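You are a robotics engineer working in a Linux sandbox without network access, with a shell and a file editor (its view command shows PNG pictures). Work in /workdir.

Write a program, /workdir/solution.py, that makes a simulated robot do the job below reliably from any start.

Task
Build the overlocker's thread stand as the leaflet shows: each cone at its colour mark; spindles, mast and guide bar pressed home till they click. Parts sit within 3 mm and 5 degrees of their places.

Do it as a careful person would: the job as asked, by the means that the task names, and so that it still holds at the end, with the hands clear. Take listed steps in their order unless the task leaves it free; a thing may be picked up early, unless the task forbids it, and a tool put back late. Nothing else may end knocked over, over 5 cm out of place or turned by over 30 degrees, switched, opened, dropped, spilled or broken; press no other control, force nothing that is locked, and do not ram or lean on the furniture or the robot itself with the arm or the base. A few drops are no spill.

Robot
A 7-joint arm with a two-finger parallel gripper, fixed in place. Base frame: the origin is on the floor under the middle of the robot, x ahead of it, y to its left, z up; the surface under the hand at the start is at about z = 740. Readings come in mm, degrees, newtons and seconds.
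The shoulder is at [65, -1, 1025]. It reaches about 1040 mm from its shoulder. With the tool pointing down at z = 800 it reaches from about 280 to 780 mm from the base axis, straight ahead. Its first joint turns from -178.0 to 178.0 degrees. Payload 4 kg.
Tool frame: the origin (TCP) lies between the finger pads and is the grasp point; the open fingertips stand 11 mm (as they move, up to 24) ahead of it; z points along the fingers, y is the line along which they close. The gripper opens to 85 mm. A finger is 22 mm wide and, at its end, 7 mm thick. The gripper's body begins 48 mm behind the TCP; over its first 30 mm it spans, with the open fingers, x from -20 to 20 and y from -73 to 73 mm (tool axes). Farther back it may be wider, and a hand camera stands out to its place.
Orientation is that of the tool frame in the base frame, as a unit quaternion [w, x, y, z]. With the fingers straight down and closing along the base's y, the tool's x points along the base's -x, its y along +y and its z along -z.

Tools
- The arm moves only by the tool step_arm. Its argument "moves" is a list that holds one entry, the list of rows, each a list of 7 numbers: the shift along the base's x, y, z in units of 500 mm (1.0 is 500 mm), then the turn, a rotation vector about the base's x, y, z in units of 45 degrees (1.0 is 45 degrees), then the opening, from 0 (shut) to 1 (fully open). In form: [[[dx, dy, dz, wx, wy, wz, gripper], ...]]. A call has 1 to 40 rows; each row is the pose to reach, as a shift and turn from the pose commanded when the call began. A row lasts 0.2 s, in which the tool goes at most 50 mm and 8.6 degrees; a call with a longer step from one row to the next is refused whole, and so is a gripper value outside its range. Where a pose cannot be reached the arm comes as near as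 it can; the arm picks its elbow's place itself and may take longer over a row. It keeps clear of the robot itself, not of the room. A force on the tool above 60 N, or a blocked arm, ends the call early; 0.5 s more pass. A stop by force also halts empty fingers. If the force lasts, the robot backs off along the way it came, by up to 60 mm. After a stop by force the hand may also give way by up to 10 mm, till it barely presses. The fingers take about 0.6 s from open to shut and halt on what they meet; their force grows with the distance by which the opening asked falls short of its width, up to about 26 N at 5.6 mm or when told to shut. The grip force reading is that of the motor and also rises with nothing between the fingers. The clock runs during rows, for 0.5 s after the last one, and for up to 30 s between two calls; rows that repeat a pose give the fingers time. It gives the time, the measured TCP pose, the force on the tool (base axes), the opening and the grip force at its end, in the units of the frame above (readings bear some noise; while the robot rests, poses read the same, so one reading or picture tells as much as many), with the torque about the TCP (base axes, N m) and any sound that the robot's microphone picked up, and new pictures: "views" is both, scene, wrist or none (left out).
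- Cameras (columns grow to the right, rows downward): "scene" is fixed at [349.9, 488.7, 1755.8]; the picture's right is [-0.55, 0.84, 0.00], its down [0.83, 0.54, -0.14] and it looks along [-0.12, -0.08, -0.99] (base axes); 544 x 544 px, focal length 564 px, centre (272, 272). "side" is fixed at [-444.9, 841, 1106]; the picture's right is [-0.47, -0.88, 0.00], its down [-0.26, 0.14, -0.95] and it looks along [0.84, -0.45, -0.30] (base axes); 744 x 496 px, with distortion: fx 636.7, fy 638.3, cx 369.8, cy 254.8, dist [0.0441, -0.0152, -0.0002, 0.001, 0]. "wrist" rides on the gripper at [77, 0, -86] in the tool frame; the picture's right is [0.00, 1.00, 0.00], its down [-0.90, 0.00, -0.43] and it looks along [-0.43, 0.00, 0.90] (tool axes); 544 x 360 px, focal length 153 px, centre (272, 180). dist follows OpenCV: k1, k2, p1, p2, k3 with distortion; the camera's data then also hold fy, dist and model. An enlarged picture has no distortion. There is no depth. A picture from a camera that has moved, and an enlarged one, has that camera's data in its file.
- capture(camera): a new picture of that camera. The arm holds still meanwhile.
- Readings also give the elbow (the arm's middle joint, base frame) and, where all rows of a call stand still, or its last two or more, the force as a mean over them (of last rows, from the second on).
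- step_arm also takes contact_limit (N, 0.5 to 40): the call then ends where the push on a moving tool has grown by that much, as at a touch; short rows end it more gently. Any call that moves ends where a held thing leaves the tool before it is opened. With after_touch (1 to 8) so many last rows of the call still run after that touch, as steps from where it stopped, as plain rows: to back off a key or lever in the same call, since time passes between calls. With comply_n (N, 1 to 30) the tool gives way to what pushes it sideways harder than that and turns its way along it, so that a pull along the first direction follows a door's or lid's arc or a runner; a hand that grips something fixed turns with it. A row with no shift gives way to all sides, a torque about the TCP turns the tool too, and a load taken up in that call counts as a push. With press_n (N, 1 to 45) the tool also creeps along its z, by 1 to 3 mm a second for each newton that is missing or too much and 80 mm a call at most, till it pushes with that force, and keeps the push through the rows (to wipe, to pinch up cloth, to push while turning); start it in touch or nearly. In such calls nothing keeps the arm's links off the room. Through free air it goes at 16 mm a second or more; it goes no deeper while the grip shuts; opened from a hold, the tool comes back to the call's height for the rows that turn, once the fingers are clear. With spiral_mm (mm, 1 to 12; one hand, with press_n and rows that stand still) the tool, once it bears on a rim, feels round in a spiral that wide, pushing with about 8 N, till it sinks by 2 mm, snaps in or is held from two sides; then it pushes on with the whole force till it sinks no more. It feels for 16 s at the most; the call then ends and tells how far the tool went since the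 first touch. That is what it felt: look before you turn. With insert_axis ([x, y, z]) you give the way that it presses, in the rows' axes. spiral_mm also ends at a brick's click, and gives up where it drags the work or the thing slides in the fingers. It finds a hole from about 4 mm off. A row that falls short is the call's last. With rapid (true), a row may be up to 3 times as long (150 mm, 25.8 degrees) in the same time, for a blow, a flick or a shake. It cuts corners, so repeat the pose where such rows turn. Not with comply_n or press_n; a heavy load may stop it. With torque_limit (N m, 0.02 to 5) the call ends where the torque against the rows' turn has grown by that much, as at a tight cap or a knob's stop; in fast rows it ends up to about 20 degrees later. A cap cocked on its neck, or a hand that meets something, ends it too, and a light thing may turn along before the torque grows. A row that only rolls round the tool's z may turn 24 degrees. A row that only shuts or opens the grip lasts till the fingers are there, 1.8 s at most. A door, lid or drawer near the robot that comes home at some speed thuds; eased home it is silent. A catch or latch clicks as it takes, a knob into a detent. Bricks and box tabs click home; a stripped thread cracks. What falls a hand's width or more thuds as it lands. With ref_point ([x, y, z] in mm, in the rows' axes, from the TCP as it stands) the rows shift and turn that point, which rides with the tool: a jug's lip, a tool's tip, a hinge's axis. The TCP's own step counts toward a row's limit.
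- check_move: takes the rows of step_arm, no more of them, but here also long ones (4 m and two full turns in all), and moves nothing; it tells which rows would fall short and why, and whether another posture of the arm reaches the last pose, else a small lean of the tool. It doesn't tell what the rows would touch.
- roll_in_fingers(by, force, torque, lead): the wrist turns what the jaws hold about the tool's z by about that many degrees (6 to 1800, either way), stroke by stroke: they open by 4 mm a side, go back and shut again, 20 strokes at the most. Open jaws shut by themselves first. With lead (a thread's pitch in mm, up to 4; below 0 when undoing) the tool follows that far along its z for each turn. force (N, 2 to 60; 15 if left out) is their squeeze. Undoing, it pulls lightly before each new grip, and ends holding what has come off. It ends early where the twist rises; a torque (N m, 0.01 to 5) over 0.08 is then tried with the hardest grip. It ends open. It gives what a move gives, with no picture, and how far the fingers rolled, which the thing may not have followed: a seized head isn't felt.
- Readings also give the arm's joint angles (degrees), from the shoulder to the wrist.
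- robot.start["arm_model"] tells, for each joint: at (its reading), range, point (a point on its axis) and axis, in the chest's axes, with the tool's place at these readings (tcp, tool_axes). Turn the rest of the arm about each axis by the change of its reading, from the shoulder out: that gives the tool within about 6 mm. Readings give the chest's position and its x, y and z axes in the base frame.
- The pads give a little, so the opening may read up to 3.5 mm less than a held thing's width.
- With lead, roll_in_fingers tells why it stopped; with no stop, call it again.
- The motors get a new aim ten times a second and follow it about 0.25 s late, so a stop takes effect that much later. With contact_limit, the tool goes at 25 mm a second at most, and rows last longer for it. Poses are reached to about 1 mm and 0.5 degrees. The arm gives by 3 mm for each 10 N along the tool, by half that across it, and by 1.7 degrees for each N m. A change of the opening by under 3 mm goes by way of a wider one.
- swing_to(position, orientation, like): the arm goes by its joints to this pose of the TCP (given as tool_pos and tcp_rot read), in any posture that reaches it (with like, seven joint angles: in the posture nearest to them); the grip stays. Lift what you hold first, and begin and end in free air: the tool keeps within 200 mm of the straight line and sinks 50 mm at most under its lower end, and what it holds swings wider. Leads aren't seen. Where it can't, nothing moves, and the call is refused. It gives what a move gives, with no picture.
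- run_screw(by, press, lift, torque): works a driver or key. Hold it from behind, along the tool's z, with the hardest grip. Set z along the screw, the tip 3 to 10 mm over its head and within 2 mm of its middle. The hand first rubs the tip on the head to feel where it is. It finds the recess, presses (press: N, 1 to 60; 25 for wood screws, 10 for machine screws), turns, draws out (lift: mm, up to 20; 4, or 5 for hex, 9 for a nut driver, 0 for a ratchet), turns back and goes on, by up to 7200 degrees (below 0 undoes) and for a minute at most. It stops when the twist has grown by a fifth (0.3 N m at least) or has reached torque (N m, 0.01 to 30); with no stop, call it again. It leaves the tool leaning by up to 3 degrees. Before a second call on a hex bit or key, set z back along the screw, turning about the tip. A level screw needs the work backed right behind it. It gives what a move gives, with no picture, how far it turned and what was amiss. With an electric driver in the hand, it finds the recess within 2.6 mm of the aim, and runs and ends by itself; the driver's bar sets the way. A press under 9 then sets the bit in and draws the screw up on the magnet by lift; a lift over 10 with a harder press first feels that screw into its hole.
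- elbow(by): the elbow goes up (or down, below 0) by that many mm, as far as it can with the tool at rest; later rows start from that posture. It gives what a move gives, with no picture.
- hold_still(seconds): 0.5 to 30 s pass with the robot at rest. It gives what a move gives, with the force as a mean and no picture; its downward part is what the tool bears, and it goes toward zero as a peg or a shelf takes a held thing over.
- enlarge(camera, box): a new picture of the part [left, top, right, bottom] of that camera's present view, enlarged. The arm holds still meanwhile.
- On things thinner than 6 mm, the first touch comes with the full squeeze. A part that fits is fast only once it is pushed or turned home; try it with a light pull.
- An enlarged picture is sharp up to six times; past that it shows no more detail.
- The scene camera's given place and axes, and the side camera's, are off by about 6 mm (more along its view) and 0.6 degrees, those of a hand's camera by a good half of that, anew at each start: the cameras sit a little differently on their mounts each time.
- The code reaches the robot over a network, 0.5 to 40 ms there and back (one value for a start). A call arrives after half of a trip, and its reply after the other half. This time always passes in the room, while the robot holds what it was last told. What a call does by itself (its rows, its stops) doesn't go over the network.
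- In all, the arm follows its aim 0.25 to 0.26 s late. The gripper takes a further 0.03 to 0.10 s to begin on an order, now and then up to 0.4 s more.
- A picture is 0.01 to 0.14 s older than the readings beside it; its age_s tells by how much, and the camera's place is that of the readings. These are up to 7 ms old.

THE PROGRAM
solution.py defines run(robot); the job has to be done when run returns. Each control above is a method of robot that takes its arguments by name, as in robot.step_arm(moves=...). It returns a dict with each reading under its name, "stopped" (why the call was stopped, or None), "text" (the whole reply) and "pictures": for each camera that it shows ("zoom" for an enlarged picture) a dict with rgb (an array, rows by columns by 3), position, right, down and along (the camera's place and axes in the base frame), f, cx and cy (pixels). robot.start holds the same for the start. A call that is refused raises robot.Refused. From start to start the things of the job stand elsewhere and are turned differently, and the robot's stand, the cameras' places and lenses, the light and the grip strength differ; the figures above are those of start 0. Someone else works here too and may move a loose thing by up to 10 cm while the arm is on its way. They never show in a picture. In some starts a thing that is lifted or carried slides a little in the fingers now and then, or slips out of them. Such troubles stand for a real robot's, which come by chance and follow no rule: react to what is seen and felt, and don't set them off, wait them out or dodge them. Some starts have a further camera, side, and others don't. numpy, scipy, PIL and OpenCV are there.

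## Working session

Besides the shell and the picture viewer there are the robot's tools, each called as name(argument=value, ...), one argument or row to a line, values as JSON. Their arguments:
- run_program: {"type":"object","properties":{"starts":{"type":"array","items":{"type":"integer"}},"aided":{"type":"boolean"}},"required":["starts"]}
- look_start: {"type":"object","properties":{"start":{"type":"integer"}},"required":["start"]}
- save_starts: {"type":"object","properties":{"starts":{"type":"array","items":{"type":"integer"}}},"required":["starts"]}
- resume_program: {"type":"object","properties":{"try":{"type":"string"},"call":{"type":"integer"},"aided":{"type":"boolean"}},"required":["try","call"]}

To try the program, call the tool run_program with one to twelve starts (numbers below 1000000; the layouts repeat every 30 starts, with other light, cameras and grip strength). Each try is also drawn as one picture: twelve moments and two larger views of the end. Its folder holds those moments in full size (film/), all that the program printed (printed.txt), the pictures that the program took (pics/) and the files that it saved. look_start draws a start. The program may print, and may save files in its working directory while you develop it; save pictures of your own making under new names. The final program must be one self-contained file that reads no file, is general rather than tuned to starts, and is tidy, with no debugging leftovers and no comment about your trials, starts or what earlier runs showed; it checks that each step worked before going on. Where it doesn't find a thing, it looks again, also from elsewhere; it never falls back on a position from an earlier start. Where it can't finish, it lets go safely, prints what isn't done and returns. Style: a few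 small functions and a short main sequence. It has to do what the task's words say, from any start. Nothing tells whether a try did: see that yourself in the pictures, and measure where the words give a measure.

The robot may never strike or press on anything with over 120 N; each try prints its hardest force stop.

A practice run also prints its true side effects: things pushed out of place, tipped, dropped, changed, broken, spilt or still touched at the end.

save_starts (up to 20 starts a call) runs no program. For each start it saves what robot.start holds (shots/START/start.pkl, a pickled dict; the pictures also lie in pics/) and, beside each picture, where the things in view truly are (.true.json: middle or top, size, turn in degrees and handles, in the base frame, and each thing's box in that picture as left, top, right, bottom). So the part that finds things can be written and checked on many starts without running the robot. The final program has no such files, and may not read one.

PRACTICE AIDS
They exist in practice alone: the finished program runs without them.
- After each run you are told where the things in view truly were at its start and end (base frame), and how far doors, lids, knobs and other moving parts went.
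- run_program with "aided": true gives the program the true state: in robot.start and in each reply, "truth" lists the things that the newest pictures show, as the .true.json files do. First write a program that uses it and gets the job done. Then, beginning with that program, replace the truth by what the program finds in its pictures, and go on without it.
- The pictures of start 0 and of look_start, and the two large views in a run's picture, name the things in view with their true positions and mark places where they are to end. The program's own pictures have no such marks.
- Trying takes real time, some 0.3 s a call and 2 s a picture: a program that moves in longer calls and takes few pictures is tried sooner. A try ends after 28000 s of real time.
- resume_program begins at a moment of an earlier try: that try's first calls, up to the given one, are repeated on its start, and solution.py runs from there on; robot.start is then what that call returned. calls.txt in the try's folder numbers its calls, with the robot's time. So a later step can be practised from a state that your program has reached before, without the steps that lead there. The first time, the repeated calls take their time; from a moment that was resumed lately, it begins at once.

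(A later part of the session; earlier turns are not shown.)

```bash
cd /workdir; ls; wc -l src/*.py; cat src/00* src/10_geometry.py src/20_shapes.py src/30_hand.py
```

```text
__pycache__
dev
g.sh
h.sh
lay.py
mk.sh
pics
runs
shots
solution.py
src
start0
   67 src/10_geometry.py
   95 src/20_shapes.py
   40 src/30_hand.py
  181 src/40_vision.py
  103 src/50_arm.py
  452 src/60_bench.py
  393 src/70_steps.py
   54 src/90_main.py
 1385 total
"""Builds the overlocker's thread stand: spindles, felt pads, adapters, cones, mast, guide bar.

Lengths are in mm, angles in degrees, poses are 4 x 4 matrices in the robot's base frame.
Parts are found by matching the edges of their shapes in the hand camera's pictures.
"""
import contextlib
import itertools
from dataclasses import dataclass

import cv2
import numpy as np
from scipy import fft, ndimage
from scipy.spatial.transform import Rotation

TABLE = 740
X, Y, Z = np.eye(3)
inv, norm = np.linalg.inv, np.linalg.norm


class Trouble(Exception):
    """A step did not work out."""


# ---------------------------------------------------------------- geometry

def pose(place=(0, 0, 0), turn=(0, 0, 0)):
    """The pose with that origin and rotation vector."""
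    T = np.eye(4)
    T[:3, :3] = Rotation.from_rotvec(np.array(turn, float), degrees=True).as_matrix()
    T[:3, 3] = place
    return T


def apply(T, points):
    return np.asarray(points, float) @ T[:3, :3].T + T[:3, 3]


def rotvec(T):
    return Rotation.from_matrix(T[:3, :3]).as_rotvec(degrees=True)


def bearing(v):
    return np.degrees(np.arctan2(v[1], v[0]))


def wrap(angle):
    return (angle + 180) % 360 - 180


def unit(v):
    return v / np.maximum(norm(v, axis=-1, keepdims=True), 1e-9)


def lean(T):
    """The angle between a pose's z axis and the vertical."""
    return np.degrees(np.arccos(np.clip(T[2, 2], -1, 1)))


def raised(T, by):
    return pose(by * Z) @ T


def tipped(place, toward, angle):
    """The pose whose z axis leans by that angle toward a bearing, with its x axis level."""
    return pose(place, (toward - 90) * Z) @ pose(turn=-angle * X)


# ---------------------------------------------------------------- shapes
# An edge is a row of (point, tangent, normal of one face, normal of the other face).

def circle(r, z, faces=((0, 1), (0, 1)), x=0, y=0):
    """A level rim; its faces' normals are given as (outward, upward)."""
    a = np.linspace(0, 2 * np.pi, int(20 + 1.5 * r), endpoint=False)
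    out = np.c_[np.cos(a), np.sin(a), 0 * a]
    return np.stack([out * r + (x, y, z), np.cross(Z, out)] + [out * s + Z * u for s, u in faces], 1)


def line(a, b, faces=(Z, Z), spacing=8):
    a, b = np.array(a, float), np.array(b, float)
    count = int(6 + norm(b - a) / spacing)
    return np.array([[a + (b - a) * t, unit(b - a), *faces] for t in (np.arange(count) + 1) / (count + 1)])


def rectangle(w, d, z, x=0, y=0, normal=Z):
    corners = [(x + i * w / 2, y + j * d / 2, z) for i, j in ((-1, -1), (1, -1), (1, 1), (-1, 1))]
    return np.vstack([line(corners[k - 1], corners[k], (normal, normal)) for k in range(4)])


def cuboid(w, d, h, spacing=8):
    size, edges = np.array([w, d, h]) / 2, []
    for (a, b, c), i, j in itertools.product(((X, Y, Z), (Y, Z, X), (Z, X, Y)), (-1, 1), (-1, 1)):
        middle = (i * b + j * c) * size + h / 2 * Z
        edges.append(line(middle - a * size, middle + a * size, (i * b, j * c), spacing))
    return np.vstack(edges)


class Shape:
    """A part in its own frame: origin in the middle of its foot, z up as it stands when built in."""

    def __init__(self, size, edges, flanks=()):
        self.size, self.edges, self.round = np.array(size, float), np.vstack(edges), len(flanks) > 0
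        self.flanks = np.array([(r0 + (r1 - r0) * t, z0 + (z1 - z0) * t, (r1 - r0) / (z1 - z0), side)
                                for r0, z0, r1, z1 in flanks for side in (-1, 1)
                                for t in np.linspace(0.1, 0.9, int(3 + (z1 - z0) / 4))]).reshape(-1, 4)

    def outline(self, eye):
        """Points and tangents of the edges and silhouettes that face an eye in the part's frame."""
        points, tangents = self.edges[:, 0], self.edges[:, 1]
        facing = (np.einsum('nkj,nj->nk', self.edges[:, 2:], unit(eye - points)) > 0.03).any(1)
        r, z, slope, side = self.flanks.T
        cos = (r + slope * (eye[2] - z)) / max(norm(eye[:2]), 1e-6)
        a = np.arctan2(eye[1], eye[0]) + side * np.arccos(np.clip(cos, -1, 1))
        out, seen = np.c_[np.cos(a), np.sin(a), 0 * a], abs(cos) < 0.9
        return (np.vstack([points[facing], (out * r[:, None] + Z * z[:, None])[seen]]),
                np.vstack([tangents[facing], unit(out * slope[:, None] + Z)[seen]]))

    def corners(self):
        return np.array(list(itertools.product((-0.5, 0.5), (-0.5, 0.5), (0, 1)))) * self.size

    def skin(self):
        """Points all over its surface."""
        if not self.round:
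            return box_points([self.corners()[[0, -1]]])
        return np.vstack([self.edges[:, 0]] + [circle(r, z)[::3, 0] for r, z, *_ in self.flanks[::2]])

    def bottom(self, place):
        return apply(place, self.skin())[:, 2].min()

    def rest(self, angle):
        """The pose in which it rests on the level with its top tipped by that angle toward y."""
        place = tipped((0, 0, 0), 90, angle)
        return raised(place, -self.bottom(place))

    def end_for_end(self):
        return pose(self.size[2] * Z, 180 * X)


TOP, FOOT, UNDER = ((0, 1), (1, 0)), ((0, -1), (1, 0)), ((0, -1), (0, -1))
HOLES = (-124, -50, 50, 124)
BASE_TOP, MARK_Y = 24, -34.2
SHAPES = {
    'base': Shape((320, 80, BASE_TOP),
                  [rectangle(320, 80, BASE_TOP), rectangle(14.4, 10.4, BASE_TOP)]
                  + [circle(5.2, BASE_TOP, x=x) for x in HOLES]
                  + [rectangle(40, 10, BASE_TOP + 0.3, x, MARK_Y) for x in HOLES]),
    'leaflet': Shape((427, 3, 298), [line(a, b, (-Y, -Y)) for a, b in itertools.pairwise(
        ((-213.5, 0, 298), (-213.5, 0, 0), (213.5, 0, 0), (213.5, 0, 298)))]),
    'block': Shape((80, 80, 22), [rectangle(80, 80, 22)]
                   + [circle(6, 22, x=x, y=y) for x in (-24, 24) for y in (-24, 24)]),
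    'spindle': Shape((10, 10, 74), [circle(4.05, 73.7, TOP), circle(4.9, 0.3, FOOT)], [(5, 1, 5, 70)]),
    'pad': Shape((54, 54, 8), [circle(27, 8, TOP), circle(27, 0, FOOT), circle(6, 7)], [(27, 0, 27, 8)]),
    'adapter': Shape((38, 38, 34),
                     [circle(12.5, 34, TOP), circle(5.5, 34), circle(19, 0, FOOT), circle(5.5, 0, UNDER)],
                     [(19, 0, 19, 13), (19, 13, 12.5, 34)]),
    'cone': Shape((52, 52, 108), [circle(12.3, 108, TOP), circle(6.9, 108), circle(19.6, 98, ((1, 0), (1, 0))),
                                  circle(25, 0, FOOT)], [(26, 10, 19.5, 97)]),
    'mast': Shape((14, 10, 250), [cuboid(14, 10, 250, spacing=40)]),
    'bar': Shape((280, 18, 20), [cuboid(280, 18, 10), rectangle(32, 18, 19.5)]
                 + [circle(6.3, 10.3, x=x) for x in HOLES]),
}


# ---------------------------------------------------------------- the hand's form

def fingertip(opening):
    """How far the fingertips stand ahead of the TCP."""
    return np.interp(opening, (0, 15, 38, 54, 70, 85), (24, 24.2, 22.9, 20.3, 15.8, 10.6))


def hand_boxes(opening):
    """Boxes (low corner, high corner) in the tool frame that hold the hand."""
    h, tip = opening / 2, fingertip(opening)
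    finger = np.array([((-11, h, tip - 38), (11, h + 7.5, tip)),
                       ((-8, h, tip - 38), (8, h + 14, tip - 7)),
                       ((-19, h, tip - 50), (19, h + 24, tip - 37)),
                       ((-19, 0.7 * h, tip - 62), (19, h + 32, tip - 46)),
                       ((-19, 0.4 * h, -55), (19, h / 2 + 50, tip - 60))])
    body = [((-20, -30, -95), (20, 30, -48)), ((-20, -70, -95), (20, 70, -55)), ((-38, -38, -142), (38, 38, -86)),
            ((-58, -20, -112), (-30, 20, -68)), ((-42, -42, -330), (42, 42, -142)),
            ((38, -46, -162), (92, 46, -138)), ((66, -16, -112), (103, 16, -72))]
    return np.vstack([finger, np.sort(finger * (1, -1, 1), axis=1), body])


def box_points(boxes, spacing=8):
    """Points on the boxes' faces."""
    points = []
    for low, high in boxes:
        grid = np.array(list(itertools.product(*(np.linspace(a, b, int((b - a) / spacing) + 2)
                                                 for a, b in zip(low, high)))))
        points.append(grid[((grid == low) | (grid == high)).any(1)])
    return np.vstack(points)


def hand_pose(place, heading, tilt):
    """The closing axis level, the camera's side toward heading, the fingers tilted that way from straight down."""
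    return pose(place, heading * Z) @ pose(turn=180 * X) @ pose(turn=tilt * Y)


def hand_tilt(T):
    return np.degrees(np.arctan2(T[2, 0], -T[2, 2]))

cat: 'src/00*': No such file or directory
```

```bash
cd /workdir; cat src/50_arm.py src/60_bench.py
```

```text
# ---------------------------------------------------------------- the arm

class Arm:
    """The robot's controls in terms of poses."""

    def __init__(self, robot):
        self.robot, self.opening, self.clicked, self.correction = robot, 85, False, np.eye(4)
        self.note(robot.start)
        self.wrist_data = robot.start['pictures']['wrist']
        self.mount = inv(self.tool) @ camera_pose(self.wrist_data)
        model = robot.start['arm_model']
        shoulder, elbow, wrist = np.array(model['point'])[[1, 3, 5]]
        self.shoulder = np.add(robot.start['chest position'], [*model['point'][0][:2], shoulder[2]])
        self.links = norm(elbow - shoulder), norm(wrist - elbow), norm(model['tcp'] - wrist)

    def note(self, reply, aim=None):
        """Takes in a reply's readings, and the pose that is now commanded if that is known."""
        self.reply, self.width, self.force = reply, reply['grip_width'], np.array(reply['wrist_force'])
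        self.tool = pose(reply['tool_pos'])
        self.tool[:3, :3] = Rotation.from_quat(np.roll(reply['tcp_rot'], -1)).as_matrix()
        self.aim = self.tool if aim is None or reply['stopped'] or 'out of reach' in reply['text'] else aim
        self.clicked |= any(word in str(reply.get('heard')) for word in ('snap', 'click'))
        if self.opening == 0 and self.width < 4:
            self.opening = 5
            raise Trouble('the fingers are empty')
        return bool(reply['stopped'])

    def call(self, control, **arguments):
        try:
            return getattr(self.robot, control)(**arguments)
        except self.robot.Refused as refusal:
            raise Trouble(f'{control} was refused: {refusal}') from refusal

    def outward(self, point):
        return bearing(point - self.shoulder)

    def twist(self, T):
        """How far the camera's side of the hand is turned from straight outward."""
        return wrap(bearing(T[:3, 1]) + 90 - self.outward(T[:3, 3]))

    def reaches(self, T, bend=15):
        """Whether the arm gets to T with its elbow up and its wrist bent down by at least that much."""
        upper, fore, hand = self.links
        way = T[:3, 3] - hand * T[:3, 2] - self.shoulder
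        length, out = norm(way), unit(way * (1, 1, 0))
        if not (280 < length < upper + fore - 10 and way @ out > 150):
            return False
        drop = np.arccos((fore ** 2 + length ** 2 - upper ** 2) / (2 * fore * length)) - np.arcsin(way[2] / length)
        return (T[:3, 2] @ (-out * np.sin(drop) - Z * np.cos(drop)) > np.sin(np.radians(bend))
                and abs(self.twist(T)) < 166)

    def follow(self, waypoints, step=40, **options):
        """Moves straight from pose to pose; tells whether it was stopped."""
        path, last = [], self.aim
        for T in waypoints:
            shift, turn = T[:3, 3] - last[:3, 3], rotvec(T @ inv(last))
            count = int(max(norm(shift) / step, norm(turn) / 7)) + 1
            for k in range(1, count + 1):
                path.append(pose(turn=turn * k / count) @ last)
                path[-1][:3, 3] = last[:3, 3] + shift * k / count
            last = T
        while path:
            count = next((k for k, T in enumerate(path[:39]) if norm(rotvec(T @ inv(self.aim))) > 150), 39)
            chunk, path = path[:count], path[count:]
            rows = [[*(T[:3, 3] - self.aim[:3, 3]) / 500, *rotvec(T @ inv(self.aim)) / 45, self.opening / 85]
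                    for T in chunk + chunk[-1:]]
            if self.note(self.call('step_arm', moves=[np.array(rows).tolist()], views='none', **options), chunk[-1]):
                return True
        return False

    def settle(self, T):
        """Goes the short way to T, and takes out what is then left between it and the measured pose."""
        for _ in range(3):
            if self.follow([T @ inv(self.tool) @ self.aim]) or self.is_at(T, 0.4):
                return

    def is_at(self, T, within):
        return norm(T[:3, 3] - self.tool[:3, 3]) < within and norm(rotvec(T @ inv(self.tool))) < 0.7 * within

    def grip(self, opening):
        self.opening = float(np.clip(opening, 0, 85))
        self.follow([self.aim])

    def swing(self, T):
        """Goes to T in an upright posture."""
        like = [self.outward(T[:3, 3]), 15, 0, 100, 0, 50, 0]
        turn = np.roll(Rotation.from_matrix(T[:3, :3]).as_quat(), 1)
        self.note(self.call('swing_to', position=T[:3, 3].tolist(), orientation=turn.tolist(), like=like))

    def look(self, points):
        """An enlarged picture of these points from the hand camera."""
        data = self.wrist_data
        size = np.array(data['rgb'].shape[1::-1])
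        local = apply(inv(self.tool @ self.mount @ self.correction), points)
        pixels = local[:, :2] / np.maximum(local[:, 2:], 20) * data['f'] + (data['cx'], data['cy'])
        pixels = np.clip(pixels, 0, size)
        half = size / 2 * np.clip(np.max(np.ptp(pixels, axis=0) / size), 1 / 6, 0.9)
        middle = np.clip((pixels.min(0) + pixels.max(0)) / 2, half, size - half)
        reply = self.call('enlarge', camera='wrist', box=[int(v) for v in (*(middle - half), *(middle + half))])
        hand = [(self.tool, *box) for box in hand_boxes(self.width - 2.5)[:-3]]
        return Picture(reply['pictures']['zoom'], self.correction, hand)


# ---------------------------------------------------------------- what is where

# How each kind is laid out: (the lean of its axis, the level of its clearest edges, the turns to try).
LAID_OUT = {
    'base': (0, BASE_TOP, np.arange(0, 360, 2)),
    'block': (0, 22, np.arange(0, 90, 5)),
    'pad': (0, 8, [0]),
    'adapter': (0, 34, [0]),
    'cone': (0, 108, [0]),
    'mast': (90, 10, np.arange(0, 180, 1.5)),
    'bar': (0, 10, np.arange(0, 180, 1.5)),
}
# The leans in which a part may come to rest after a fall, the steadiest first.
LEANS = {'spindle': (90, 0), 'pad': (0, 30, 75), 'adapter': (0, 106, 180), 'cone': (0, 94), 'mast': (90, 70),
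         'bar': (0,)}
# Where a kind's colour is read, and the range of (brightness, red over green, blue over green) it lies in.
TINTS = {
    'base': (line((-150, 20, 24), (150, 20, 24)), (-9, -9, -9), (9, 9, 9)),
    'block': (circle(12, 22), (-1.2, 0.1, -0.7), (0.5, 0.5, -0.1)),
    'spindle': (circle(2, 74), (-1.2, -0.12, -0.12), (1, 0.12, 0.2)),
    'pad': (circle(17, 8), (-1.7, -0.12, -0.06), (-0.4, 0.12, 0.2)),
    'adapter': (circle(9, 34), (-1.5, -1.2, -0.9), (0.3, -0.2, -0.12)),
    'cone': (circle(9.5, 108), (-0.7, -0.12, -0.17), (1, 0.15, 0.12)),
    'mast': (line((0, 5, 0), (0, 5, 250)), (-1.6, -0.2, -0.25), (1, 0.2, 0.25)),
    'bar': (line((-110, 0, 10), (110, 0, 10)), (-0.5, -0.12, -0.17), (1, 0.15, 0.12)),
}
WALL_BEHIND_LEAFLET, LEAFLET_LEAN = 108, 12.8


@dataclass(eq=False)
class Thing:
    kind: str
    place: np.ndarray
    quality: float = 1
    colour: int = None
    built: bool = False
    astray: bool = False    # found again after a mishap; it may rest on other things

    @property
    def shape(self):
        return SHAPES[self.kind]

    @property
    def count(self):
        """How many like it there are."""
        return 4 if self.kind in ('spindle', 'pad', 'adapter') else 1

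    @property
    def middle(self):
        return apply(self.place, self.shape.size[2] / 2 * Z)

    @property
    def top(self):
        return apply(self.place, self.shape.corners())[:, 2].max()

    @property
    def screen(self):
        """A box that hides what lies behind this thing."""
        return self.place, *self.shape.corners()[[0, -1]] * ((0.75, 0.75, 1) if self.shape.round else 1)

    def gap(self, points):
        """How far points are from the column under this thing's top; height counts threefold."""
        size = self.shape.size
        if self.shape.round and lean(self.place) < 20:
            radius = size[0] / 2
            if self.kind == 'cone':
                radius = np.interp(points[:, 2] - self.place[2, 3], (10, 99, 101), (26.3, 19.5, 12.3))
            beside = norm((points - self.middle)[:, :2], axis=1) - radius
        else:
            level = abs(self.place[2, :3]) < 0.7
            beside = (abs((points - self.middle) @ self.place[:3, :3]) - size / 2)[:, level].max(1)
        return np.maximum(beside, 3 * (points[:, 2] - self.top))


class Bench:
    """What stands on the table, and the ways to look at it and to move over it."""

    def __init__(self, arm):
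        self.arm, self.things, self.white, self.marks = arm, [], None, None
        self.base = self.room = self.held = self.hold = self.grasp = None
        self.blocked = []

    def of(self, kind, built=False):
        return [thing for thing in self.things if thing.kind == kind and thing.built == built]

    def tint(self, picture, points):
        """(brightness, red over green, blue over green) as logarithms, against the base's colour."""
        r, g, b = np.log((picture.colour(points) + 1) / self.white)
        return np.array([(r + g + b) / 3, r - g, b - g])

    def room_gap(self, points):
        """How far points are from the table, the leaflet and the wall."""
        x, y, z = apply(inv(self.room), points).T
        leaflet = np.max([z * np.tan(np.radians(LEAFLET_LEAN)) - y, abs(x) - 215, z - 300], axis=0)
        return np.min([3 * z, leaflet, WALL_BEHIND_LEAFLET - y], axis=0)

    def clearance(self, points, skip=None):
        near = [t for t in self.things if t is not skip and t is not self.held
                and norm((t.middle - points[0])[:2]) < 250 + max(t.shape.size[:2]) / 2]
        return min([self.room_gap(points).min()] + [thing.gap(points).min() for thing in near])

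    # ---- moving

    def safe_height(self, *tools):
        """The TCP's height at which the hand and its load pass over everything."""
        hang = [27]
        if self.held:
            hang += [T[2, 3] - apply(T @ self.hold, self.held.shape.corners())[:, 2].min() for T in tools]
        return max([self.room[2, 3] + 108] + [t.top for t in self.things if t is not self.held]) + max(hang) + 30

    def travel(self, goal):
        """Up, over by a lane well in front of the leaflet, and down to the goal."""
        start = self.arm.aim
        height = self.safe_height(start, goal)
        up, over = (raised(T, max(0, height - T[2, 3])) for T in (start, goal))
        way = [up, over, goal]
        if norm(over[:3, 3] - up[:3, 3]) > 100 or norm(rotvec(goal @ inv(start))) > 30:
            lane = [pose(-self.room[:3, 1] * max(0, apply(inv(self.room), T[:3, 3])[1] + 110)) @ T for T in (up, over)]
            ends = np.array([(*T[:3, 3], self.arm.twist(T), hand_tilt(T)) for T in lane])
            between = [hand_pose(place, self.arm.outward(place) + twist, tilt)
                       for *place, twist, tilt in np.linspace(*ends, 4)[1:3]]
            way[1:1] = lane[0], *between, lane[1]
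        way = [T for before, T in zip([start] + way, way) if abs(T - before).max() > 1e-3]
        if self.arm.follow(way) or not self.arm.is_at(goal, 6):
            raise Trouble('the arm was stopped on its way')

    def straighten_arm(self):
        """If the elbow has wandered or the wrist has flipped, swings back upright, high over the table's front."""
        joints = self.arm.reply['joint angles']
        if abs(joints[2]) > 30 or abs(joints[4]) > 90:
            print('  STRAIGHTEN', joints)  #dbg
            place = apply(self.room, (-100, -230, 0)) + (self.safe_height() + 50 - self.room[2, 3]) * Z
            T = hand_pose(place, self.arm.outward(place), 5)
            try:
                self.travel(T)
            finally:
                self.arm.swing(T)

    def go_look(self, point, distance, turn=0, tilts=(15, 20, 10, 25, 5, 30, 35, 40)):
        """Brings the hand camera to that distance from a point, with a free view of it."""
        hand = box_points(hand_boxes(self.arm.opening), 20)
        for extra, side, tilt in itertools.product((0, 40, 80, 120), (0, 30, -30, 60, -60), tilts):
            T = hand_pose((0, 0, 0), bearing(self.room[:3, 1]) + turn + side, tilt)
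            T[:3, 3] = point - apply(T, self.arm.mount[:3, 3] + unit(np.array([-0.15, 0, 1])) * (distance + extra))
            if (self.arm.reaches(T) and self.arm.reaches(raised(T, max(0, self.safe_height(T) - T[2, 3])))
                    and self.clearance(apply(T, hand)) > 25):
                return self.travel(T)
        raise Trouble('no view of that spot is within reach')

    # ---- looking

    def has_its_colour(self, picture, thing):
        """Whether a thing looks like its kind in colour; notes a cone's thread colour."""
        spot, low, high = TINTS[thing.kind]
        thread = circle(16, 99)
        if thing.shape.round and lean(thing.place) > 45:
            width, _, length = thing.shape.size
            spot = thread = np.vstack([line((x, 0, 0.2 * length), (x, 0, 0.8 * length))
                                       for x in (-width / 5, width / 5)])
        if thing.kind == 'cone':
            gaps = norm(self.marks - self.tint(picture, apply(thing.place, thread[:, 0])), axis=1)
            thing.colour = int(np.argmin(gaps))
            if spot is thread:
                return gaps.min() < 0.7
        tint = self.tint(picture, apply(thing.place, spot[:, 0]))
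        return np.all((low < tint) & (tint < high))

    def see_again(self, picture, thing):
        """Measures a known thing anew; it becomes doubtful if it isn't there."""
        place, quality, shown = fit_resting(picture, thing.shape, thing.place)
        seen = quality > 0.55 and shown > 0.35
        thing.place, thing.quality = (place, quality + 0.05) if seen else (thing.place, 0)
        return seen

    def notice(self, picture, spot, half, kinds):
        """Brings what is known of these kinds round a spot up to date, as far as they rest as they were laid out."""
        window = pose((*spot[:2], self.room[2, 3]), rotvec(self.room))
        kept = [t for t in self.things if t.built]
        loose = [t for t in self.things if not t.built]
        for thing in loose:
            if (thing.kind in kinds and (abs(apply(inv(window), thing.middle)[:2]) < half).all()
                    and picture.shows(apply(thing.place, thing.shape.corners())).all()):
                self.see_again(picture, thing)
        for kind in kinds:
            for place, quality, shown in matches(picture, kind, window, half, 6):
                thing = Thing(kind, place, quality)
                if quality > 0.62 and shown > 0.8 and self.has_its_colour(picture, thing):
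                    loose.append(thing)
        for thing in sorted(loose, key=lambda t: (not t.quality, not t.astray, t.kind == 'pad', t.kind == 'mast',
                                                  -t.quality)):
            if thing.astray and thing.quality or self.is_possible(thing, kept):
                kept.append(thing)
        self.things = kept

    def is_possible(self, thing, others):
        """Whether a thing could be where it seems to be, beside the others."""
        core = apply(thing.place, thing.shape.corners() * (0.6, 0.6, 1))
        core = np.vstack([core, thing.middle]) * (1, 1, 0) + (self.room[2, 3] + 1) * Z
        rivals = [t for t in others if {t.kind, thing.kind} != {'spindle', 'block'}]
        alike = sum((t.kind, t.colour) == (thing.kind, thing.colour) for t in others)
        most = 8 if thing.quality and thing.count > 1 else thing.count
        return alike < most and self.room_gap(core).min() > 0 and all(t.gap(core).min() > 0 for t in rivals)

    def count_spindles(self, picture, block):
        """Notes in which of the block's holes a spindle stands."""
        holes = [Thing('spindle', block.place @ pose((x, y, 4))) for x in (-24, 24) for y in (-24, 24)]
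        if block.quality and picture.shows(np.array([apply(t.place, 74 * Z) for t in holes])).all():
            self.things = [t for t in self.things if t.kind != 'spindle' or t.built or t.astray]
            self.things += [t for t in holes if self.has_its_colour(picture, t)]

    def scan(self, spot, turn=0, but=None):
        """Looks at the table round a spot, for all kinds but one."""
        spot = np.array([*spot[:2], self.room[2, 3]])
        self.straighten_arm()
        self.go_look(spot, 360, turn)
        picture = self.arm.look(spot + circle(160, 0)[:, 0])
        self.notice(picture, spot, (190, 160), [kind for kind in LAID_OUT if kind not in ('base', but)])
        for block in self.of('block'):
            self.count_spindles(picture, block)
        return picture

    def survey_spots(self):
        return self.on_table([(-270, -30), (-270, -220), (0, -230), (270, -220), (270, -30)])

    def on_table(self, spots):
        """Points on the table, given sideways from the base's middle and backward from the leaflet's foot."""
        across = apply(inv(self.room), self.base.middle)[0]
        return apply(self.room, [(across + x, y, 0) for x, y in spots])

    def free_spot(self, thing, angle):
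        """A pose with that lean on the bare table in front of the base, well away from all things; or None."""
        rest = pose(turn=rotvec(self.room) + 90 * Z * (angle > 45)) @ thing.shape.rest(angle)
        rest = pose(-apply(rest, thing.shape.size[2] / 2 * Z) * (1, 1, 0)) @ rest
        spots = self.on_table(itertools.product(range(-280, 281, 20), range(-280, -159, 20)))
        points = (spots[:, None] + apply(rest, thing.shape.edges[::2, 0]) * (1, 1, 0)).reshape(-1, 3)
        gaps = [(t.gap(points).reshape(len(spots), -1).min(1), t.top - self.room[2, 3]) for t in self.things]
        room = np.min([gap - height / 4 for gap, height in gaps], axis=0)
        best = np.argmax(room.clip(None, 55) + norm((spots - thing.middle)[:, :2], axis=1).clip(None, 200) / 8)
        return pose(spots[best]) @ rest if min(gap[best] for gap, _ in gaps) > 8 else None

    # ---- searching

    def is_borne(self, thing, within):
        """Whether a part rests on something, rather than in the air or inside another thing."""
        others = [t for t in self.things if t.quality and not (t.kind == 'spindle' and t.built)]
        lowered, lifted = (min(gap(apply(raised(thing.place, by), thing.shape.skin())).min()
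                               for gap in [self.room_gap] + [t.gap for t in others]) for by in (-within, within))
        return lowered < 0 and lifted > -within

    def hide_known(self, picture):
        """Takes the leaflet and all known things out of what a picture shows."""
        picture.screens.append((self.room @ pose(turn=-LEAFLET_LEAN * X), (-216, -14, -10), (216, 110, 300)))
        for thing in self.things:
            if thing.quality:
                picture.screens.append(thing.screen)
                picture.overlook(thing.shape, thing.place)

    def candidates(self, pictures, wanted, spots, half):
        """What could be the wanted part, in any pose round these spots or where it is to go; the likeliest first."""
        shape, guesses = wanted.shape, [wanted.place]
        for spot, floor, angle in itertools.product(spots, (0, 11, 23), LEANS[wanted.kind]):
            window, rest = pose((*spot[:2], self.room[2, 3] + floor), rotvec(self.room)), shape.rest(angle)
            turns = np.arange(0, 360, 300 / max(shape.size)) if angle % 180 or not shape.round else [0]
            level = apply(rest, shape.size[2] / 2 * Z)[2]
            guesses += [guess for p in pictures for guess in propose(p, shape, rest, level, window, half, turns, 2)]
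        fits = [fit_free(pictures, shape, guess) for guess in guesses]
        found = [Thing(wanted.kind, place, quality, astray=True) for place, quality in fits]
        known = [t for t in self.things if t.kind == wanted.kind and t.quality]
        for thing in sorted(found, key=lambda t: -t.quality):
            if (thing.quality > 0.4 and all(norm(thing.middle - t.middle) > 20 for t in known)
                    and any(self.has_its_colour(p, thing) for p in pictures) and thing.colour == wanted.colour
                    and self.is_borne(thing, 6)):
                known.append(thing)
                yield thing

    def suspects(self, picture, spot, wanted):
        """The few points round a spot at which a scan shows something new that is like the wanted part."""
        self.hide_known(picture)
        tiles = [spot + self.room[:3, :2] @ shift for shift in itertools.product((-110, 0, 110), repeat=2)]
        found = list(itertools.islice(self.candidates([picture], wanted, tiles, (55, 55)), 4))
        print('  suspects', [(apply(inv(self.base.place), t.middle).round(), round(lean(t.place)), float(round(t.quality, 2))) for t in found])  #dbg
        return [thing.middle for thing in found]

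    def examine(self, point, wanted):
        """Looks closely at a point from two sides, and notes the wanted part if it is there."""
        pictures = []
        for turn in (-45, 45):
            self.go_look(point, 180, turn, (30, 35, 25, 40, 20, 15, 45))
            pictures.append(self.arm.look(point + circle(max(wanted.shape.size) / 2 + 25, 0)[:, 0]))
        found = list(itertools.islice(self.candidates(pictures, wanted, [point], (35, 35)), 2))
        for thing in found:
            thing.place, thing.quality = polish(pictures, thing.shape, thing.place)
            print('  examine', apply(inv(self.base.place), thing.middle), round(lean(thing.place), 1), round(bearing((inv(self.base.place) @ thing.place)[:3, 2])), round(thing.quality, 2), self.is_borne(thing, 3))  #dbg
        for thing in sorted(found, key=lambda t: -t.quality):
            if thing.quality > 0.62 and self.is_borne(thing, 3):
                self.put_on_floor(thing)
                self.things.append(thing)
                return

    def put_on_floor(self, thing):
        """Rids a freely measured pose of the small errors in lean and height."""
        place = thing.place
        if lean(place) < 4:
            place = pose(place[:3, 3], bearing(place[:3, 0]) * Z)
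        floors = [t.top for t in self.things if t.quality and t.gap(apply(place, thing.shape.skin())).min() < 9]
        step = min(np.r_[self.room[2, 3], floors] - thing.shape.bottom(place), key=abs)
        thing.place = raised(place, step if abs(step) < 3 else 0)

    def find(self, wanted):
        """The loose parts like the wanted one; searches till all of them, or at last any, are accounted for."""
        def alike():
            return [t for t in self.things if (t.kind, t.colour) == (wanted.kind, wanted.colour)]

        def loose():
            return [t for t in alike() if t.quality and not t.built]

        def missing():
            return sum(t.quality > 0 for t in alike()) < wanted.count

        last, examined = [t.middle for t in alike() if not t.quality][-1:], []
        spots = [*last, *self.survey_spots(), self.base.middle]
        spots.sort(key=lambda spot: sum(norm(spot - point) for point in last))
        for turn in (0, 50, -50):
            for spot in itertools.takewhile(lambda _: missing(), spots):
                picture = self.scan(spot, turn, but=wanted.kind)
                for point in self.suspects(picture, spot, wanted) if missing() else []:
                    if missing() and all(norm(point - before) > 15 for before in examined):
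                        examined.append(point)
                        self.examine(point, wanted)
            if loose():
                self.things = [t for t in self.things if t.quality or t not in alike()]
                return [t for t in loose() if t.astray] or loose()
        raise Trouble(f'no loose {wanted.kind} is to be seen')

    # ---- the base

    def seat(self, kind, slot):
        """The pose of a part that is home."""
        return self.base.place @ pose((slot, 0, HANDLING[kind].seat))

    def check_base(self, slot=0, share=1.1):
        """Measures the base anew, from that share of its length round a slot; tells whether it is still there."""
        shape = SHAPES['base']
        picture = self.arm.look(apply(self.base.place, shape.corners() * (share, 1.1, 1) + slot * 0.6 * X))
        parts = [(t.place, t.shape) for t in self.things if t.built and t is not self.base]
        if self.held:
            parts.append((self.arm.tool @ self.hold, self.held.shape))
        picture.screens += [(place, *shape.corners()[[0, -1]]) for place, shape in parts]
        place, quality, shown = fit_resting(picture, shape, self.base.place, 3)
        print('  base', apply(inv(self.base.place) @ place, slot * X)[:2] - (slot, 0), round(quality, 2), round(shown, 2))  #dbg
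        if quality > 0.6:
            self.move_base(place)
        return quality > 0.6 or shown < 0.05

    def find_base(self):
        """Makes sure of the base's place, and searches round it if it has been moved."""
        if not self.check_base():
            picture = self.arm.look(apply(self.base.place, rectangle(520, 280, BASE_TOP)[:, 0]))
            last, (place, quality) = self.base.place, best_base(picture, self.base.place, (130, 130))
            self.move_base(place if quality else last)
            if not self.check_base():
                self.move_base(last)
                raise Trouble('the base is not to be seen')

    def move_base(self, place):
        for thing in self.things:
            if thing.built and thing is not self.base:
                thing.place = place @ inv(self.base.place) @ thing.place
        self.base.place = place


def matches(picture, kind, window, half, count, reach=4):
    """(pose, quality, share shown) of the best matches in a window for a kind as it is laid out."""
    shape, (angle, level, turns) = SHAPES[kind], LAID_OUT[kind]
    guesses = propose(picture, shape, shape.rest(angle), level, window, half, turns, count)
    return [fit_resting(picture, shape, guess, reach) for guess in guesses]


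def best_base(picture, window, half):
    """The best match for the base in a window, and its quality."""
    fits = [(place, quality * shown) for place, quality, shown in matches(picture, 'base', window, half, 3, 6)]
    return max(fits, key=lambda f: f[1], default=(None, 0))


def spot_base(arm):
    """The base's rough pose, from the scene camera; the arm moves aside if it is in the way."""
    for side in (0, -35, 70, -105):
        if side:
            out = arm.outward(arm.tool[:3, 3]) + side
            arm.swing(hand_pose(apply(pose(arm.shoulder + 60 * Z, out * Z), 380 * X), out, 10))
        picture = Picture(arm.call('capture', camera='scene')['pictures']['scene'])
        eye, along = picture.camera[:3, 3], picture.camera[:3, 2]
        window = pose(eye + along * (TABLE - eye[2]) / along[2])
        place, quality = best_base(picture, window, (400, 400))
        if quality > 0.55:
            return place
    raise Trouble('the base is not to be seen')


def find_leaflet(picture, base):
    """The level pose at the middle of the leaflet's foot: paper just inside its outline, none outside."""
    leaning, shape = pose(2 * Z, -LEAFLET_LEAN * X), SHAPES['leaflet']
    rim = np.vstack([line((-210, 0, 0), (210, 0, 0))[:, 0], *(line((x, 0, 0), (x, 0, 90), spacing=3)[:, 0]
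                                                              for x in (-213.5, 213.5))])
    inward = np.where(rim[:, 2:] > 0, -np.sign(rim[:, :1]) * X, Z)
    shifts = np.array(list(itertools.product(range(-240, 241, 3), range(42, 130, 2), [0])))
    red, green, blue = np.moveaxis(picture.rgb + 1, 2, 0)
    white = picture.colour(apply(base, TINTS['base'][0][:, 0]))
    paper = np.clip(np.minimum(green / white[1], blue / white[2]), 0.3, 0.85).astype(np.float32)
    scores = {}
    for turn in range(-8, 9, 2):
        room = base @ pose(turn=turn * Z)
        inner, outer = (picture.read(paper, picture.project(apply(room, apply(leaning, rim + side * inward)
                                                                  + shifts[:, None]))) for side in (3, -4))
        contrast = (inner - outer).mean(1)
        scores[contrast.max()] = room @ pose(shifts[contrast.argmax()])
    print('  leaflet', max(scores))  #dbg
    if max(scores) < 0.1:
        raise Trouble('the leaflet is not to be seen')
    return fit_resting(picture, shape, scores[max(scores)] @ leaning, 3)[0] @ inv(leaning)


def set_up(arm):
    """Finds base and leaflet, calibrates the hand camera on the base, and reads the colour marks."""
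    bench, shape = Bench(arm), SHAPES['base']
    base = spot_base(arm)
    bench.room = base @ pose(45 * Y)
    arm.swing(hand_pose(apply(base, (0, -200, 280)), bearing(base[:3, 1]), 20))
    arm.grip(85)
    bench.go_look(apply(base, (0, 0, 0)), 380)
    overview = arm.look(apply(base, [(-260, -90, 0), (260, -90, 0), (-330, 130, 150), (330, 130, 150)]))
    base, quality = best_base(overview, base, (120, 120))
    if quality < 0.35:
        raise Trouble('the hand camera does not find the base')
    pictures = [overview]
    for turn, tilts, distance in ((0, (5, 10, 15, 20), 260), (65, (25,), 240), (-65, (25,), 240), (0, (30, 25), 220)):
        bench.go_look(apply(base, BASE_TOP * Z), distance, turn, tilts)
        pictures.append(arm.look(apply(base, shape.corners() * 1.1)))
    x, quality, _ = fit(pictures, shape, lambda x, p: (p.given @ pose(x[:3], x[3:6]), base @ pose(x[6:9], x[9] * Z)),
                        (4, 4, 8, 0.5, 0.5, 0.5, 10, 10, 1, 2), 10)
    if quality < 0.7:
        raise Trouble('the hand camera could not be calibrated')
    arm.correction, base = pose(x[:3], x[3:6]), base @ pose(x[6:9], x[9] * Z)
    overview.camera = overview.given @ arm.correction
    bench.base = Thing('base', base, built=True)
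    bench.things.append(bench.base)
    bench.white = overview.colour(apply(base, TINTS['base'][0][:, 0]))
    bench.marks = np.array([bench.tint(overview, apply(base, circle(3, BASE_TOP, x=x, y=MARK_Y)[:, 0])) for x in HOLES])
    bench.room = find_leaflet(overview, base)
    return bench
```

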